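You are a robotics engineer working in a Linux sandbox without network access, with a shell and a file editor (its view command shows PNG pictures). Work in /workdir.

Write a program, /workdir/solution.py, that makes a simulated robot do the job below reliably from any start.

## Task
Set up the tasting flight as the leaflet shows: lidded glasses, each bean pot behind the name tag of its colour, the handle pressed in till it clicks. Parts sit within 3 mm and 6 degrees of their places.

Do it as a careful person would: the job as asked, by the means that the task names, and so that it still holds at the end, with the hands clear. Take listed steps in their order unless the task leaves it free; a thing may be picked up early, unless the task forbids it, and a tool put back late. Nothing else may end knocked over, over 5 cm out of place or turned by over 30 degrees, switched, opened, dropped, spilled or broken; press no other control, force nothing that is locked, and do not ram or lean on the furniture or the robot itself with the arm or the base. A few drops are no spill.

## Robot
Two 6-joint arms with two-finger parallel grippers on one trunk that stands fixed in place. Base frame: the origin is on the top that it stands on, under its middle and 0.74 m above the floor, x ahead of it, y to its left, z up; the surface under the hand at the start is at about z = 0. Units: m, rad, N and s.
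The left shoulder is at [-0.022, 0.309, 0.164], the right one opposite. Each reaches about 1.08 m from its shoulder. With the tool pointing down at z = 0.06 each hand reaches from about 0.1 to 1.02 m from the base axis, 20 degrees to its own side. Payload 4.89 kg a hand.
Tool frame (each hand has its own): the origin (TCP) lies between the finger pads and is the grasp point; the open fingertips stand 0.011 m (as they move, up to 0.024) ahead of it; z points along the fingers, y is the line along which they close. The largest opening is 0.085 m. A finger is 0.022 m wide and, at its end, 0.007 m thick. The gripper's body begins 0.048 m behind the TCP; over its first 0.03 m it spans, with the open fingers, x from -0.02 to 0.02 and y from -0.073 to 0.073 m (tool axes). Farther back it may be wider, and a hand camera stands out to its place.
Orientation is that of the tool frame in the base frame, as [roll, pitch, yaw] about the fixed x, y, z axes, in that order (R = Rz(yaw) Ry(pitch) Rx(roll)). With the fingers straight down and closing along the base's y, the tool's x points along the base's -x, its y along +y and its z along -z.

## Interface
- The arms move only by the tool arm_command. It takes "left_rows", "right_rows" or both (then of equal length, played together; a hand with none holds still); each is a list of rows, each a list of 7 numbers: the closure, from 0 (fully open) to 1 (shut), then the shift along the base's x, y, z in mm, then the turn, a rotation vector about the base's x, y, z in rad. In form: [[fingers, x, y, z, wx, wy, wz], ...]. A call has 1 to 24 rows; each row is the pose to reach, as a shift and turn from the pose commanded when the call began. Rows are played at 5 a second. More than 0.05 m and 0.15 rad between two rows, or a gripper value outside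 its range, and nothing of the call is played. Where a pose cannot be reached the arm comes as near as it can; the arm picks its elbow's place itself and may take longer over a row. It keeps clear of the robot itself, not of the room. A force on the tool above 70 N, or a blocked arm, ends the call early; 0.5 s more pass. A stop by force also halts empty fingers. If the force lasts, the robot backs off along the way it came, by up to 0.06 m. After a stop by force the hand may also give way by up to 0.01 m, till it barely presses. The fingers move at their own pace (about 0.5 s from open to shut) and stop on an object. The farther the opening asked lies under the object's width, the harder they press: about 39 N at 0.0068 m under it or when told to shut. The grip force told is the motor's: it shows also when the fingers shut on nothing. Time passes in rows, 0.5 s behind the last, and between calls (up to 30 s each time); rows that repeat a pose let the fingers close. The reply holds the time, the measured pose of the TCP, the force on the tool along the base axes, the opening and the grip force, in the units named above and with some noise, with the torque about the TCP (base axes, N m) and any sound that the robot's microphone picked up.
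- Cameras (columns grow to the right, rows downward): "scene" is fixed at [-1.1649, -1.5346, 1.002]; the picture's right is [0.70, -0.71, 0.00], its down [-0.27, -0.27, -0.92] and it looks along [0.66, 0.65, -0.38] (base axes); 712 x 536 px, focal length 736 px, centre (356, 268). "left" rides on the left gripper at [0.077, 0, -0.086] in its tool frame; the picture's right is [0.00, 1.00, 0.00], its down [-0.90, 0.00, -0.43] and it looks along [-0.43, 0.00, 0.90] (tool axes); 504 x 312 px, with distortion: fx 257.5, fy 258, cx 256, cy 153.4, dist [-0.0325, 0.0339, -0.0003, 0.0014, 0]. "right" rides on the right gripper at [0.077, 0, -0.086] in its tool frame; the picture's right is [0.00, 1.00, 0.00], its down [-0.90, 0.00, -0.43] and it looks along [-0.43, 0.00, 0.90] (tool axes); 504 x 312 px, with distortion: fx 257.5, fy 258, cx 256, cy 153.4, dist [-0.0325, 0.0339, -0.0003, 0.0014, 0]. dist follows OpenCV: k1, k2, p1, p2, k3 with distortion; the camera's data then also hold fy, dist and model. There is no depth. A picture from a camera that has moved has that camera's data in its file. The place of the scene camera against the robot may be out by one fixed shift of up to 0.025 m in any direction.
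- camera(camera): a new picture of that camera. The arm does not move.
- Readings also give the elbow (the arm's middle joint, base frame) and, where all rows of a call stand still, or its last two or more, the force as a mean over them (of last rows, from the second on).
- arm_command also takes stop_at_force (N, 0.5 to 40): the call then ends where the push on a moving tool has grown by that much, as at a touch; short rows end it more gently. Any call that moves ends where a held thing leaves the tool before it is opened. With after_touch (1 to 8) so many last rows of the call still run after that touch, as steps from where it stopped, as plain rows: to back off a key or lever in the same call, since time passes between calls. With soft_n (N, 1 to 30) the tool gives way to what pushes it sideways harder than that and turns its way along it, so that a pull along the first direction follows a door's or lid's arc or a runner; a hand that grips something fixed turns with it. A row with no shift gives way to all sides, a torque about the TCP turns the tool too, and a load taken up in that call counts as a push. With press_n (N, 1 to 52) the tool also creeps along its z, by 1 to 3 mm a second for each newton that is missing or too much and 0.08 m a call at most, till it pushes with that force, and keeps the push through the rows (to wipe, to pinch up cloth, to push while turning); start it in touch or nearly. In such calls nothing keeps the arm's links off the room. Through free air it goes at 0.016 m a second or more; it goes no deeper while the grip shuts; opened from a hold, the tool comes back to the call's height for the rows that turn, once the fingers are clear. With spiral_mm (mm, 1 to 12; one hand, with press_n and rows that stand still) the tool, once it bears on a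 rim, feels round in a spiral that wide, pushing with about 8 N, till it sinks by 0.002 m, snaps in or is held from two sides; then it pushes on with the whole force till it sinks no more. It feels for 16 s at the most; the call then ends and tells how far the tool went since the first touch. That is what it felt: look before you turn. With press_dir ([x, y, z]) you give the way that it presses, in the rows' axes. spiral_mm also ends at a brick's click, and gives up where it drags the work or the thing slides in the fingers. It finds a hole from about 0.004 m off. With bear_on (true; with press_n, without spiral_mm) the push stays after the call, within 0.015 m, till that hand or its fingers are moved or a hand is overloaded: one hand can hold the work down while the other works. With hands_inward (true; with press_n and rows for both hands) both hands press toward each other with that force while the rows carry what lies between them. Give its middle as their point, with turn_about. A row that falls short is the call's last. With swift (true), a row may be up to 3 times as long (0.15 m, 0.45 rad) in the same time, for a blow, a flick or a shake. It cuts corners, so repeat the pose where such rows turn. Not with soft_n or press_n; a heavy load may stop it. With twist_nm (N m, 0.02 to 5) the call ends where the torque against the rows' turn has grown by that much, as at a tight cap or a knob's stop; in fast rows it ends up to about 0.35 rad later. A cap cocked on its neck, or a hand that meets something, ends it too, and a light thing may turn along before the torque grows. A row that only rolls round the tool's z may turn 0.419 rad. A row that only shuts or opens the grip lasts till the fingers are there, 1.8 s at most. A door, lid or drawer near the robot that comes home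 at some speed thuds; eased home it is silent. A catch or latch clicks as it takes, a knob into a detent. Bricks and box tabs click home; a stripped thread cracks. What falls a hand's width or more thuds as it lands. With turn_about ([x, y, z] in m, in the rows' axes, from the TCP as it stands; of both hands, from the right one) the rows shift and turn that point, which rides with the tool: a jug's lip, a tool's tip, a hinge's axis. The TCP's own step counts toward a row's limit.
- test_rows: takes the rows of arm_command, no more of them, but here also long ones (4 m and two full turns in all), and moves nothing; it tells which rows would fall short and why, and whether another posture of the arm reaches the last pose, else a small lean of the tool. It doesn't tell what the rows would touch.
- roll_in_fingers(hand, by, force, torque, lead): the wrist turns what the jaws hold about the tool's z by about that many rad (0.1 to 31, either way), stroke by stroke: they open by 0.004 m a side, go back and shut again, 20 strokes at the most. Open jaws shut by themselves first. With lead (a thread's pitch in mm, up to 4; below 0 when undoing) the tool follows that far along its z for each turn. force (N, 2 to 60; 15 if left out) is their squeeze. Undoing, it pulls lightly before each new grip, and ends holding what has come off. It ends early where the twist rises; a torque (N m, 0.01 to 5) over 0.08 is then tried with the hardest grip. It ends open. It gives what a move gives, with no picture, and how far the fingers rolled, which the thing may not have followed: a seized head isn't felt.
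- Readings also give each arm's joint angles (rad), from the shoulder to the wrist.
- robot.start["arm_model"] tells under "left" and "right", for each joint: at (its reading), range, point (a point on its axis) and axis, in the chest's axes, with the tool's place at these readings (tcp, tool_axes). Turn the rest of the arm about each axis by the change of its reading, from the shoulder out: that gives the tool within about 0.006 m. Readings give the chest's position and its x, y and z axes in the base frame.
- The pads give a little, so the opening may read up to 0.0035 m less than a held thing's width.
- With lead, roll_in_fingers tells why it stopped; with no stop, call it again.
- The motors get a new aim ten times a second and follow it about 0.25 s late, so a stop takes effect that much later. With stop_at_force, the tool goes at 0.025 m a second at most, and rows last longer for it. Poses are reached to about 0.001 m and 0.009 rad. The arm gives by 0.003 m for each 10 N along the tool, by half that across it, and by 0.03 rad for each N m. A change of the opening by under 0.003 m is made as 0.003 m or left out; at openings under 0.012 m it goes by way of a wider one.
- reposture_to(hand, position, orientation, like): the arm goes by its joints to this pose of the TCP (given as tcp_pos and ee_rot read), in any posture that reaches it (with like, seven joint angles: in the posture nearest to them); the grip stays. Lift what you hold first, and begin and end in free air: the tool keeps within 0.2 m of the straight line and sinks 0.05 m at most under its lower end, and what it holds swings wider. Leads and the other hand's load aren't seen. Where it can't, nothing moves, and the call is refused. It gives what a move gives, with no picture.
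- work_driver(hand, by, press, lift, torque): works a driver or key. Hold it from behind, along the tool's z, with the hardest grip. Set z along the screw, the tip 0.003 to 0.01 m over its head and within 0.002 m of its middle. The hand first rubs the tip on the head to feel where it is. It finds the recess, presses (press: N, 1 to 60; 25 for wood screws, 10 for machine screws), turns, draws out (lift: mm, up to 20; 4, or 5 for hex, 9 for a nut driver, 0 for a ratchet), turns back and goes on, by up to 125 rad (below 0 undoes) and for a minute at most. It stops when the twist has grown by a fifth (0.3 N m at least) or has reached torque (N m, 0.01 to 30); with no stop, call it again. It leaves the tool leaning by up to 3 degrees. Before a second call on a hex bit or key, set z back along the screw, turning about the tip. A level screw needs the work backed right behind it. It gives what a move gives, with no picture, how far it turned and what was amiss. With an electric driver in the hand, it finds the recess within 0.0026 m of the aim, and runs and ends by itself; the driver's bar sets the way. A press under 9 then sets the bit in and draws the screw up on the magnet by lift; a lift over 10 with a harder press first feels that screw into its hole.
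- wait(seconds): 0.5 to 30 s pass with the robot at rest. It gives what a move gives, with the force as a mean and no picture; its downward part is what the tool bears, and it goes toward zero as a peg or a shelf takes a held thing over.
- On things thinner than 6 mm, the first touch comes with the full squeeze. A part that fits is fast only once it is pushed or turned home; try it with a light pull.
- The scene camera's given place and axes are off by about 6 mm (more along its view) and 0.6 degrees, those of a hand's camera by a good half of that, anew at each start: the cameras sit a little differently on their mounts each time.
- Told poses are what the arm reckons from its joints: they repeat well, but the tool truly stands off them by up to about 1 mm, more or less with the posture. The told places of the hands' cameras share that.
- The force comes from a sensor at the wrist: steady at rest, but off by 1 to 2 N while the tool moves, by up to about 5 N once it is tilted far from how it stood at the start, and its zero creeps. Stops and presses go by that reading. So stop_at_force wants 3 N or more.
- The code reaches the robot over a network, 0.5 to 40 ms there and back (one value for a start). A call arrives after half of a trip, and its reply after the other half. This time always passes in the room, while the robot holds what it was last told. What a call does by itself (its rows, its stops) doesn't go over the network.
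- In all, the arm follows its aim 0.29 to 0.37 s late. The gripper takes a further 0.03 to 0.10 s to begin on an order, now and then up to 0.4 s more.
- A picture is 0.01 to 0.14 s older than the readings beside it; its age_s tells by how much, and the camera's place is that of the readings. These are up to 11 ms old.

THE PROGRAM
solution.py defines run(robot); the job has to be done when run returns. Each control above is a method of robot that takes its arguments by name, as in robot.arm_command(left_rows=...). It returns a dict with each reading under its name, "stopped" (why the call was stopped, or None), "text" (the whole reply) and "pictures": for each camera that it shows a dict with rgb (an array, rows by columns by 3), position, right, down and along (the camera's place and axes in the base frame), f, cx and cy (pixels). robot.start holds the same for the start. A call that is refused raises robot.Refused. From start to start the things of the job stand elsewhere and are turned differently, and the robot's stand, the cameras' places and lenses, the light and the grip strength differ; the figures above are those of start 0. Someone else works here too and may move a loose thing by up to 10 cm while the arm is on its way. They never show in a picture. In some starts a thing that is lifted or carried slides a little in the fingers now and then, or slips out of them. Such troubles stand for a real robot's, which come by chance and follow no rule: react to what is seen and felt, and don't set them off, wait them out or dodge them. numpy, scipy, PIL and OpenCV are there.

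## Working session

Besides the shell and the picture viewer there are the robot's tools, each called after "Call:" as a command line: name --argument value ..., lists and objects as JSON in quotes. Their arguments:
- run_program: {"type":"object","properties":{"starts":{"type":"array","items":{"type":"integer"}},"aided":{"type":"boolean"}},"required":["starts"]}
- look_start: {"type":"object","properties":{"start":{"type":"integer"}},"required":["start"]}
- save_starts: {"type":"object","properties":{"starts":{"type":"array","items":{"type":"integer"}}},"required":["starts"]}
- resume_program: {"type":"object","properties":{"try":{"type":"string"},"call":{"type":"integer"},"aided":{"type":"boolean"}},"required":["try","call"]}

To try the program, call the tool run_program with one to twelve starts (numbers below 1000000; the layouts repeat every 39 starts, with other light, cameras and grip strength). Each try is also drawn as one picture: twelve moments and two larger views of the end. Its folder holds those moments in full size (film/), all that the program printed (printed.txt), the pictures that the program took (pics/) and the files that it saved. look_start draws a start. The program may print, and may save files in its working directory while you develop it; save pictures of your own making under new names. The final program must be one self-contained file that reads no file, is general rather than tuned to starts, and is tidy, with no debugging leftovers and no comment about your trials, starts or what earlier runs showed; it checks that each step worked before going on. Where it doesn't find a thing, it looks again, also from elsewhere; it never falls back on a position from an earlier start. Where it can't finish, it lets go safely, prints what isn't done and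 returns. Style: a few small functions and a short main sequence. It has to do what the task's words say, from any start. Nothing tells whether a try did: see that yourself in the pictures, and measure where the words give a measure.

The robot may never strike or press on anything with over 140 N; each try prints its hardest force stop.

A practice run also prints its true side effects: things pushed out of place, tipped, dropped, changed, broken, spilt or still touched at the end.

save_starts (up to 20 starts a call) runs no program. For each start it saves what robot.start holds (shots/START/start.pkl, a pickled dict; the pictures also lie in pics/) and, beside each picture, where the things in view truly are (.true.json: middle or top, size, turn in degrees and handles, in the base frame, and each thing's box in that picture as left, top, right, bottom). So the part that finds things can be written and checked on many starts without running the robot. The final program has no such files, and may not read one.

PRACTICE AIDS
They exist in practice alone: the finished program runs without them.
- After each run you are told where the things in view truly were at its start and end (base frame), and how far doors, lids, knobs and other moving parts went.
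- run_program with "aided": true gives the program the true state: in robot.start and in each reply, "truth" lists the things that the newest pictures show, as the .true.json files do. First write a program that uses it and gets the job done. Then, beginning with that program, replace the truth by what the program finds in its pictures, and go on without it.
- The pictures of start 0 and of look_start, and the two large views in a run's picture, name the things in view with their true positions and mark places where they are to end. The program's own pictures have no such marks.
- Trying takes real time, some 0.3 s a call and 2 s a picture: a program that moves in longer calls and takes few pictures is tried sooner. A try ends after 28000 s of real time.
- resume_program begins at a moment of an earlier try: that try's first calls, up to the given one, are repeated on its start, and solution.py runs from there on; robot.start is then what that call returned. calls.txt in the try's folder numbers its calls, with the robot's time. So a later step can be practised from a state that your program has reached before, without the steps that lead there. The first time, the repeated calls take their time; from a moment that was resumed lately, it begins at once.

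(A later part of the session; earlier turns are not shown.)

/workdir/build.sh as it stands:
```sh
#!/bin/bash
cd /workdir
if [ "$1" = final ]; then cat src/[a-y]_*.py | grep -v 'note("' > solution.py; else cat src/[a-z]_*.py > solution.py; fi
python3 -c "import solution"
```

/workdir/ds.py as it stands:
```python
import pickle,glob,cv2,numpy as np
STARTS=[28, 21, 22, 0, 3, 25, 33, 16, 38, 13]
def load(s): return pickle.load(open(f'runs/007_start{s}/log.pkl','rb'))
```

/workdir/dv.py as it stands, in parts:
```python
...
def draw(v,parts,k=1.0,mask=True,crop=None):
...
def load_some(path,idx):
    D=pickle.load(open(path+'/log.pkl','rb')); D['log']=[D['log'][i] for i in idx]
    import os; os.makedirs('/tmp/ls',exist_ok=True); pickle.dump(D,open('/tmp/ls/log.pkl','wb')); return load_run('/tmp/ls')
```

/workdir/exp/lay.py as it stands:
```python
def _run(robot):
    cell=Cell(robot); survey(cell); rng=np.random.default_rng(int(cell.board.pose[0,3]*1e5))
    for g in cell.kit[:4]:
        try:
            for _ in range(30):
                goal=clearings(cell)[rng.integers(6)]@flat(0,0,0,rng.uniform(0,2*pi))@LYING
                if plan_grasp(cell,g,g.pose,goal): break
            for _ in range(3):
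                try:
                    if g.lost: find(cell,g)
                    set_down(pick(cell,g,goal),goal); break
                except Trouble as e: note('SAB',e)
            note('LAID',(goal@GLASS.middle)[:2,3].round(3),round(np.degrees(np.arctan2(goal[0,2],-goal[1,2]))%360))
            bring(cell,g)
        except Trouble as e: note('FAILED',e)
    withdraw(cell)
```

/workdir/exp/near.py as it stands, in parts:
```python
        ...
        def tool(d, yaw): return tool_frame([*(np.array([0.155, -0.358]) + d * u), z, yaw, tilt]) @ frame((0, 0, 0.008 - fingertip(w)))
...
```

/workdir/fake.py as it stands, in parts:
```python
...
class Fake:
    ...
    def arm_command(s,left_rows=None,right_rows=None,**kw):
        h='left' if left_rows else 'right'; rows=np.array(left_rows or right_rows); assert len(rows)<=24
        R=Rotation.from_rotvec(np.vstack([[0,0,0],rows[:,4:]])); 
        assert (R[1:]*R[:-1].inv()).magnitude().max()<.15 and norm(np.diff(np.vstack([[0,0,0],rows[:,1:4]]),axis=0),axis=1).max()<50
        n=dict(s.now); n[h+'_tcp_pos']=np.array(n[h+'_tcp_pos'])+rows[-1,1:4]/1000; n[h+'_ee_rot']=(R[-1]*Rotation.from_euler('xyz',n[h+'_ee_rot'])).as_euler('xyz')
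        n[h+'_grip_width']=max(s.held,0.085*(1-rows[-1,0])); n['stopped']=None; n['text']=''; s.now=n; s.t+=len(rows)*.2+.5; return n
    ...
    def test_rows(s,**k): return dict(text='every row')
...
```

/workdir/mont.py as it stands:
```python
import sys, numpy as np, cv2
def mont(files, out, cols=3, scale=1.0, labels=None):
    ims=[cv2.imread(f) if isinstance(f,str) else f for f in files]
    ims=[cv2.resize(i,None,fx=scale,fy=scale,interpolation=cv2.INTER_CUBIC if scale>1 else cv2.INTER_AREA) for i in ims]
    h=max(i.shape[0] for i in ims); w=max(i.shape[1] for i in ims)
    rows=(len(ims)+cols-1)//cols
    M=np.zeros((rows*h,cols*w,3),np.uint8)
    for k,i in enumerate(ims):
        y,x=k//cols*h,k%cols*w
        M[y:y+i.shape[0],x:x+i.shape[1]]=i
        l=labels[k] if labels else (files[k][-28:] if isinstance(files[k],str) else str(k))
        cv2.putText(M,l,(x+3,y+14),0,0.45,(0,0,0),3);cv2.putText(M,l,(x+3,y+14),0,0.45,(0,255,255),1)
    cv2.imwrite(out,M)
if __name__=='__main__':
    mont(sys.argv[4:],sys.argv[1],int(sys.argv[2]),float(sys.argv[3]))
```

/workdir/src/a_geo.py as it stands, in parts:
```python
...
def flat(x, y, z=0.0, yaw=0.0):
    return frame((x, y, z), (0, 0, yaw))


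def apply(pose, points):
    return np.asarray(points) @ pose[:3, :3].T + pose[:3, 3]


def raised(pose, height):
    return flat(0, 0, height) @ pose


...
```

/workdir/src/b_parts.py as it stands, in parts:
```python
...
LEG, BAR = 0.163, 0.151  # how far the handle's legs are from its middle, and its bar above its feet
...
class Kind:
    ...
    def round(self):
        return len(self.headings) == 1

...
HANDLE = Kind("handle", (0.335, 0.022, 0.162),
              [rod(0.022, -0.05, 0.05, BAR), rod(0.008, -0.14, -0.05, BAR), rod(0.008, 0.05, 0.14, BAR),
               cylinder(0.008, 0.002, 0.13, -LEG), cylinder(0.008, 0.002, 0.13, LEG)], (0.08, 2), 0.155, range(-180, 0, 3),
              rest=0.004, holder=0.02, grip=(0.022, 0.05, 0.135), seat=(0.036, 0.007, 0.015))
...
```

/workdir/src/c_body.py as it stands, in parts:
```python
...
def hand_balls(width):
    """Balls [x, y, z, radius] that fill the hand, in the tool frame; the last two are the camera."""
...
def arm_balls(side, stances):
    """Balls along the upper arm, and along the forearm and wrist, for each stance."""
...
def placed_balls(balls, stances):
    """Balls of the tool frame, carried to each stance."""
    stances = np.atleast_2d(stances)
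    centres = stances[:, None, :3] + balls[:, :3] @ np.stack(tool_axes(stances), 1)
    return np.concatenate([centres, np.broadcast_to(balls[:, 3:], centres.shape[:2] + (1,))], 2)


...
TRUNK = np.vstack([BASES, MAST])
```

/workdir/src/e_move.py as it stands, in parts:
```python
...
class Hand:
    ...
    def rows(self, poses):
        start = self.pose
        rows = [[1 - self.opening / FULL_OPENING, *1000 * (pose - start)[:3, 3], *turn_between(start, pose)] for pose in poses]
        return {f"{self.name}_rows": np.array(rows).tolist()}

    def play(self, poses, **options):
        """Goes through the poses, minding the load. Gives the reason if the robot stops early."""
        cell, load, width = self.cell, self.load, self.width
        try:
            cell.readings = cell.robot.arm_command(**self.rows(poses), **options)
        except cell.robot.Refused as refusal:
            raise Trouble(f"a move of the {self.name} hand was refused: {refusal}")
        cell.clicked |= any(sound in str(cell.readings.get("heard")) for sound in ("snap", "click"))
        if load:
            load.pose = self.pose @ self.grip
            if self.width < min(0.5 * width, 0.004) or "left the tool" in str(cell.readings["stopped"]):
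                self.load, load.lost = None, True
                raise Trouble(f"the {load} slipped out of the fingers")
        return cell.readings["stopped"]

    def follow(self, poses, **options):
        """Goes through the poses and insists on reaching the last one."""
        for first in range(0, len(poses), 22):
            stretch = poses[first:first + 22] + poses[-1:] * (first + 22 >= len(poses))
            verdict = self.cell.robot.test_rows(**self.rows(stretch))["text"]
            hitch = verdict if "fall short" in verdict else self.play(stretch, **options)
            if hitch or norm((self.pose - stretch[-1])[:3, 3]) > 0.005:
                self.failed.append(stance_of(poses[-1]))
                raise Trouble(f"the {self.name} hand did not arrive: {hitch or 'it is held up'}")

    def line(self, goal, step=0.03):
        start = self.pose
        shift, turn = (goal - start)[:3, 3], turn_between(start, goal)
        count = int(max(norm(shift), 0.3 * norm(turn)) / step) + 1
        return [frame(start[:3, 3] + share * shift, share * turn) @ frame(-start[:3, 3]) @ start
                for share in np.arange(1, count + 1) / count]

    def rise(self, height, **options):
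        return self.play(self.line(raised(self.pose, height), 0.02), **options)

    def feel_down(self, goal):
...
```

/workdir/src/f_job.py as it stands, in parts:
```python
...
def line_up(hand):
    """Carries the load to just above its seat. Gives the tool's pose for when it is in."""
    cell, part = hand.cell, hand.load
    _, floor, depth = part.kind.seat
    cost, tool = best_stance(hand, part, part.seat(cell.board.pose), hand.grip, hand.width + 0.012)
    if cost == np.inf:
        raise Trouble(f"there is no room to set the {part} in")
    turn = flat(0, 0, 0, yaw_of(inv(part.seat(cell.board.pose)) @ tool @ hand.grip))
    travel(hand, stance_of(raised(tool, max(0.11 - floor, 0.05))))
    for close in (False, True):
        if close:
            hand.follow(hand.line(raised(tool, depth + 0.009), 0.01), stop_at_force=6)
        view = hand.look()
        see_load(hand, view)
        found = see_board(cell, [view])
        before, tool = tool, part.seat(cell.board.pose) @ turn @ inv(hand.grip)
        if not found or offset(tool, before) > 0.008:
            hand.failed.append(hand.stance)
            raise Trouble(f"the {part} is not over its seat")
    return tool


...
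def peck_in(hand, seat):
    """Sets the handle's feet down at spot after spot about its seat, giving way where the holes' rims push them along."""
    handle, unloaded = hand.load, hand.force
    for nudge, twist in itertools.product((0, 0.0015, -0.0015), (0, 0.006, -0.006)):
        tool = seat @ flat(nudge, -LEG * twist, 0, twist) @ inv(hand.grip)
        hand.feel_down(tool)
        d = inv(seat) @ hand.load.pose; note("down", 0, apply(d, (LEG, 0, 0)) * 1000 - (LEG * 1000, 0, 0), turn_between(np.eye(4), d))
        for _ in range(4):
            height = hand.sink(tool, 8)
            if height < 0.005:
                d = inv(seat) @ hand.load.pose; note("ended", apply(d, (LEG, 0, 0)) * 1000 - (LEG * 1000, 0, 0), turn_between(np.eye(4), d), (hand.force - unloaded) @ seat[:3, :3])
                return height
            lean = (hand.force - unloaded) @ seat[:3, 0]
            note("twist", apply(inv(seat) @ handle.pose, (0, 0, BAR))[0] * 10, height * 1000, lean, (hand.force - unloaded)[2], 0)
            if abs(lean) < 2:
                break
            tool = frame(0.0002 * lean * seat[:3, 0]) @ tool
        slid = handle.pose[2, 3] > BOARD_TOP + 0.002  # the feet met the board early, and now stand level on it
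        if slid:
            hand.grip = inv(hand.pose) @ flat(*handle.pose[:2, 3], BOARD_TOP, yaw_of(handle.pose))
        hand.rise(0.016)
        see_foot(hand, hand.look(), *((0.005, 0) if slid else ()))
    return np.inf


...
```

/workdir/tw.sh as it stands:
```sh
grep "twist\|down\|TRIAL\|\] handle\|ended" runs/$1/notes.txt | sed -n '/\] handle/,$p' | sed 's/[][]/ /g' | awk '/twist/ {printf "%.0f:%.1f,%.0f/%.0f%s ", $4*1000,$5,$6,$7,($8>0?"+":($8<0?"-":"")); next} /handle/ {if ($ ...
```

```bash
cd /workdir && bash tw.sh 026_start74; grep -n "" runs/024_start111/calls.txt | sed -n '352,362p'
```

```text
HANG r6 p-4 HANG r1 p-1 HANG r-5 p5 
DOWN 0.3 -0.3 h0.5 rpy 1 -1 0: 
END 0.3 -0.3 rpy 1 -1 0 F 0 0
 721 p5  TRIAL 0 0 0 height 0.237 took 4.3  0.2627 0.1204 
HANG r-1 p-1 HANG r4 p-1 
DOWN -0.0 0.2 h0.4 rpy 0 -2 2: 
END -0.0 0.2 rpy 0 -2 2 F -0 0
 733 p7  TRIAL 0.001 0 0 height 0.119 took 4.4  0.2626 0.1203 
HANG r-3 p1 HANG r6 p-9 
DOWN 1.4 0.6 h15.4 rpy 1 -9 2: 4:13.7,2/8 5:13.7,3/9 
END 0.4 -0.2 rpy 1 3 -0 F 0 3
 750 p9  TRIAL -0.001 0 0 height -0.0266 took 9.1  0.2627 0.1205 
HANG r-4 p-5 HANG r1 p-0 
DOWN 0.4 -0.6 h0.6 rpy 4 -3 -2: 
END 0.4 -0.6 rpy 4 -3 -2 F 0 0
 762 p11  TRIAL 0 0.001 0 height 0.155 took 4.4  0.2625 0.1205 
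HANG r-11 p6 HANG r4 p-1 
DOWN 0.5 -0.3 h13.2 rpy 1 1 -2: 8:13.3,5/9 7:13.3,4/7 14:12.6,3/6 17:12.0,4/7 HANG r-5 p10 
DOWN 1.2 -1.2 h14.6 rpy -1 -6 4: 6:13.1,4/6 10:12.7,3/6 12:12.5,3/6 24:11.1,3/6 HANG r1 p7 
DOWN 1.0 0.9 h0.5 rpy 3 -5 -5: 
END 1.0 0.9 rpy 3 -5 -5 F -1 -0
 794 p15  TRIAL 0 0 0.008 height -0.322 took 24.3  0.2625 0.1204 
HANG r-4 p3 HANG r-0 p3 
DOWN 0.5 -1.1 h14.1 rpy -2 -1 -5: -1:14.0,2/7 HANG r-0 p-3 
DOWN 1.2 0.6 h14.6 rpy 8 -3 5: 3:14.1,2/8 0:14.2,3/8 1:14.1,-2/7 4:14.1,-3/9 HANG r12 p-5 
DOWN -0.2 -1.5 h14.2 rpy -4 -2 -11: -5:14.0,1/7 HANG r1 p-5 
DOWN 2.1 -0.9 h14.8 rpy 0 -5 -6: 13:14.1,1/10 HANG r2 p2 
DOWN 0.8 -0.7 h14.1 rpy 3 -0 4: 11:13.9,-2/7 HANG r4 p1 
DOWN 1.5 0.7 h14.1 rpy -1 -0 -4: 16:14.0,1/7 HANG r4 p-3 
DOWN -0.9 0.1 h0.6 rpy 1 -3 2: 
END -0.9 0.1 rpy 1 -3 2 F -0 1
 842 p23  TRIAL 0.002 0 0 height 0.00806 took 41.1  0.2626 0.1204 
HANG r-5 p3 HANG r4 p-8 
DOWN 1.7 -0.7 h15.7 rpy 1 -9 -2: 2:14.2,3/7 3:14.2,-1/9 HANG r4 p2 
DOWN 0.1 -0.1 h14.5 rpy 2 -2 5: -2:14.1,1/7 HANG r-1 p-4 
DOWN 0.1 -0.5 h14.3 rpy -4 -1 -3: -1:14.3,-0/7 HANG r0 p2 
DOWN 2.5 0.0 h0.7 rpy -0 -3 1: 
END 2.5 0.0 rpy -0 -3 1 F 0 -1
 873 p28  TRIAL -0.002 0 0 height 0.178 took 22.4  0.2627 0.1202 
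HANG r-2 p-3 HANG r-0 p6 
DOWN 0.0 -0.2 h12.8 rpy -3 4 -0: 3:13.5,4/8 3:13.2,1/8 HANG r2 p8 
DOWN 0.0 0.2 h-0.6 rpy -2 1 10: 
END 0.0 0.2 rpy -2 1 10 F 1 -0
 892 p31  TRIAL 0 0 -0.008 height -0.363 took 11.2  0.2627 0.1201 
HANG r-2 p-3 HANG r-0 p0 
DOWN 0.4 -0.8 h-0.2 rpy -4 -0 -2: 
END 0.4 -0.8 rpy -4 -0 -2 F -0 -0
 904 p33  TRIAL 0 0 0 height -0.272 took 4.3  0.2628 0.1203 
HANG r12 p-4 HANG r-5 p14 
DOWN -0.7 -1.1 h19.7 rpy 0 5 0: -1:20.3,1/6 
SLIDE x2.4 r8 
DOWN -0.9 -0.0 h14.6 rpy -2 -0 9: -10:14.4,-4/7 -10:14.4,-7/9 -11:14.4,-1/7 HANG r-12 p31 
DOWN -0.7 -0.9 h13.7 rpy -1 6 -9: 2:14.6,1/7 HANG r7 p17 
DOWN 1.7 0.3 h14.0 rpy 2 2 4: 16:14.3,2/7 15:14.2,0/10 HANG r3 p33 
DOWN 1.1 -0.5 h13.6 rpy 2 0 7: 11:14.0,-0/8 HANG r4 p14 
DOWN 1.4 -0.7 h13.5 rpy 2 2 -8: 17:13.7,-0/7 HANG r7 p4 
DOWN -1.6 -0.1 h-0.4 rpy 0 -1 3: 
END -1.6 -0.1 rpy 0 -1 3 F -0 -1
352:352 482.4 s test_rows
353:353 482.6 s test_rows
354:354 483.1 s test_rows
355:355 484.0 s arm_command
356:356 484.3 s test_rows
357:357 485.2 s arm_command
358:358 485.3 s test_rows
359:359 485.5 s test_rows
360:360 485.6 s test_rows
361:361 485.8 s test_rows
362:362 485.9 s test_rows
```

```bash
cd /workdir && cat > t50.py <<'E'
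from dv import *
import sys
ims=[]
idx=list(range(16,41))
V=load_some('runs/026_start74',idx)
for k,(v,w) in enumerate(zip(V,V[1:])):
    h=v.load; h.pose=v.tool@w.l['grip']
    ims.append(draw(v,[h],5,False,(apply(h.pose,(LEG,0,0)),100)))
mont(ims,'v/a.png',8,1)
E
python3 t50.py; grep "\] handle" runs/026_start74/notes.txt | tail -9 | cut -c1-100
```

```text
[899 p33] handle 0 0.03 0.955 -1.02e-14 [-0.2638  0.4022  0.0929]
[907 p34] handle 0 0.03 0.916 8.67e-16 [12.2737 -3.8111 -0.7303]
[911 p35] handle 0 0.03 0.923 9.67e-14 [-4.7207 14.202   3.4708]
[916 p36] handle 0.005 0 0.872 2.37 [ 8.2462 -0.0007 -0.0002]
[924 p37] handle 0 0.03 0.886 1.73e-14 [-12.0094  30.9364   7.3009]
[930 p38] handle 0 0.03 0.899 7.98e-14 [ 7.1123 17.126   4.3629]
[937 p39] handle 0 0.03 0.886 -1.82e-14 [ 2.7146 32.5259  8.0405]
[942 p40] handle 0 0.03 0.896 6.94e-15 [ 4.0376 14.313   2.958 ]
[948 p41] handle 0 0.03 0.907 -8.46e-14 [7.1337 3.7596 0.9028]
```

View /workdir/v/a.png

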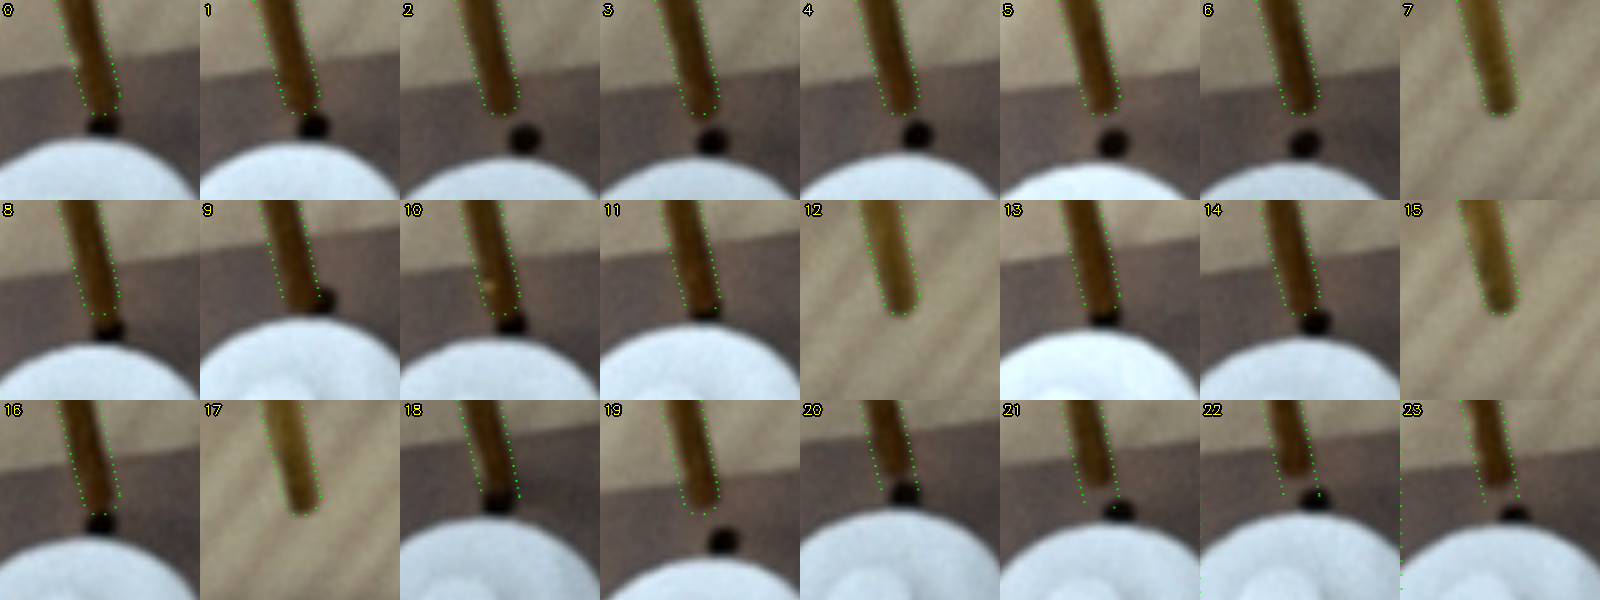

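```bash
cd /workdir && python3 - <<'E'
p='src/f_job.py'; s=open(p).read()
s=s.replace("        hand.rise(0.016)\n","        hand.rise(0.03)\n")
s=s.replace("hand.line(raised(tool, depth + 0.009), 0.01)","hand.line(raised(tool, depth + (0.03 if part.kind is HANDLE else 0.009)), 0.01)")
open(p,'w').write(s)
E
awk '$2>465 && $2<476' runs/024_start111/calls.txt
cat > solution.py <<'E'
def run(robot):
    def t(name, rows):
        print(name, robot.test_rows(right_rows=rows)["text"][:150].replace("\n"," "))
    def probe(g):
        for dx,dy in ((0,0),(2,-2),(5,-5),(10,-10),(-3,3),(5,5),(-5,-5)):
            t((g,dx,dy),[[g,dx*k/4,dy*k/4,10*k,0,0,0] for k in range(1,9)])
    probe(1)
    for dx,dy in ((1,-1),(-1,1),(1,1),(-1,-1)):
        t(("level",dx,dy),[[1,dx*k*2,dy*k*2,0,0,0,0] for k in range(1,9)])
    robot.arm_command(right_rows=[[0.39,0,0,0,0,0,0]]*4)
    t("open",[[0.39,0,0,10*k,0,0,0] for k in range(1,9)])
    t("open in",[[0.39,-k,k,10*k,0,0,0] for k in range(1,9)])
    t("open level in",[[0.39,-2*k,2*k,0,0,0,0] for k in range(1,9)])
E
```

```text
321 466.5 s arm_command
322 466.6 s camera
323 466.7 s test_rows
324 470.6 s arm_command
325 470.7 s camera
326 470.8 s test_rows
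327 471.9 s arm_command
328 473.5 s arm_command
329 474.4 s arm_command
330 475.3 s arm_command
331 475.3 s camera
332 475.8 s test_rows
```

Call:
resume_program --try "024_start111" --call 328

```text
start 111: the program ran to its end; ended at 476 s after 15 calls; force stops 0; side effects: none; picture: runs/027_start111/film.png
truly, at the start (base frame, m): flight board middle [0.222, -0.203, 0.011], turned 171.0 degrees; tasting glass middle [0.236, 0.035, 0.03], turned -123.0 degrees; aroma lid middle [0.356, 0.117, 0.014], turned -123.0 degrees; red bean pot middle [0.368, -0.347, 0.016], turned -75.0 degrees; red name tag middle [0.397, -0.534, 0.023], turned -93.0 degrees; tasting glass middle [0.149, 0.129, 0.03], turned -76.0 degrees; aroma lid middle [0.448, 0.04, 0.014], turned -114.0 degrees; orange bean pot middle [0.22, -0.352, 0.016], turned -109.0 degrees; orange name tag middle [0.453, -0.536, 0.023], turned -93.0 degrees; tasting glass middle [0.278, -0.048, 0.03], turned -72.0 degrees; aroma lid middle [0.536, 0.032, 0.014], turned -84.0 degrees; purple bean pot middle [0.312, -0.511, 0.016], turned -176.0 degrees; purple name tag middle [0.4, -0.47, 0.023], turned -93.0 degrees; tasting glass middle [0.358, 0.021, 0.03], turned -93.0 degrees; aroma lid middle [0.513, 0.134, 0.014], turned -147.0 degrees; green bean pot middle [0.145, -0.495, 0.016], turned 78.0 degrees
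truly, at the end (base frame, m): flight board middle [0.222, -0.203, 0.011], turned 171.0 degrees; tasting glass middle [0.32, -0.255, 0.042], turned -132.0 degrees; aroma lid middle [0.181, -0.233, 0.079], turned -117.0 degrees; red bean pot middle [0.328, -0.202, 0.029], turned 14.0 degrees; red name tag middle [0.397, -0.534, 0.023], turned -93.0 degrees; tasting glass middle [0.251, -0.244, 0.042], turned -54.0 degrees; aroma lid middle [0.112, -0.222, 0.079], turned -137.0 degrees; orange bean pot middle [0.259, -0.19, 0.029], turned -27.0 degrees; orange name tag middle [0.453, -0.536, 0.023], turned -93.0 degrees; tasting glass middle [0.112, -0.223, 0.042], turned -58.0 degrees; aroma lid middle [0.25, -0.244, 0.079], turned -108.0 degrees; purple bean pot middle [0.189, -0.18, 0.029], turned -65.0 degrees; purple name tag middle [0.4, -0.47, 0.023], turned -93.0 degrees; tasting glass middle [0.181, -0.233, 0.042], turned -118.0 degrees; aroma lid middle [0.32, -0.255, 0.079], turned 174.0 degrees; green bean pot middle [0.145, -0.495, 0.016], turned 79.0 degrees
(1, 0, 0) right hand would fall short: row 1, 2, 3, 4, 5, 6, 7, 8 (row 1: the arm would meet the robot's body; short by 0.006 m and 0.0 rad; another posture of 
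(1, 2, -2) every row is in reach
(1, 5, -5) every row is in reach
(1, 10, -10) every row is in reach
(1, -3, 3) right hand would fall short: row 1, 2, 3, 4, 5, 6, 7, 8 (row 1: the arm would meet the robot's body; short by 0.008 m and 0.0 rad; another posture of 
(1, 5, 5) every row is in reach
(1, -5, -5) right hand would fall short: row 1, 2, 3, 4, 5, 6, 7, 8 (row 1: the arm would meet the robot's body; short by 0.006 m and 0.0 rad; another posture of 
('level', 1, -1) every row is in reach
('level', -1, 1) right hand would fall short: row 3, 4, 5, 6, 7, 8 (row 3: the arm would meet the robot's body; short by 0.005 m and 0.0 rad; no clear posture reaches 
('level', 1, 1) every row is in reach
('level', -1, -1) every row is in reach
open every row is in reach
open in right hand would fall short: row 2, 3, 4, 5, 6, 7, 8 (row 2: the arm would meet the robot's body; short by 0.009 m and 0.0 rad; no clear posture reach
open level in right hand would fall short: row 3, 4, 5, 6, 7, 8 (row 3: the arm would meet the robot's body; short by 0.006 m and 0.0 rad; no clear posture reaches
```

```bash
cd /workdir && python3 - <<'E'
p='src/e_move.py'; s=open(p).read()
s=s.replace('''    def play(self, poses, **options):''','''    def reaches(self, poses):
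        return "fall short" not in self.cell.robot.test_rows(**self.rows(poses))["text"]

    def play(self, poses, **options):''')
s=s.replace('''            verdict = self.cell.robot.test_rows(**self.rows(stretch))["text"]
            hitch = verdict if "fall short" in verdict else self.play(stretch, **options)
''','''            hitch = self.play(stretch, **options) if self.reaches(stretch) else "the way is out of reach"
''')
s=s.replace('''        return self.play(self.line(raised(self.pose, height), 0.02), **options)
''','''        """Goes straight up, or a little aslant where the robot's body is in the way."""
        drifts = itertools.product((0, 0.2 * height, -0.2 * height), repeat=2)
        ways = [self.line(flat(x, y, height) @ self.pose, 0.02) for x, y in drifts]
        return self.play(next(filter(self.reaches, ways), ways[0]), **options)
''')
open(p,'w').write(s)
from dv import *
for z in (0.04,0.05,0.07,0.1,0.12):
    st=np.array([0.1528,-0.5034,z,2.358,0.75]); t=placed_balls(hand_balls(0.052),st)[0]; u=arm_balls(-1,st)[0][0]
    for nm,B in (('trunk',TRUNK),('upper',u)):
        g=norm(t[:,None,:3]-B[None,:,:3],axis=2)-t[:,None,3]-B[None,:,3]; print(z,nm,g.min().round(4),np.unravel_index(g.argmin(),g.shape),end=' ')
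    print()
E
./build.sh
```

```text
0.04 trunk 0.0197 (np.int64(12), np.int64(4)) 0.04 upper 0.0467 (np.int64(24), np.int64(0)) 
0.05 trunk 0.0212 (np.int64(12), np.int64(4)) 0.05 upper 0.0473 (np.int64(24), np.int64(0)) 
0.07 trunk 0.0193 (np.int64(12), np.int64(5)) 0.07 upper 0.049 (np.int64(7), np.int64(0)) 
0.1 trunk 0.0212 (np.int64(12), np.int64(5)) 0.1 upper 0.0357 (np.int64(7), np.int64(0)) 
0.12 trunk 0.0193 (np.int64(12), np.int64(6)) 0.12 upper 0.0303 (np.int64(7), np.int64(0)) 
```

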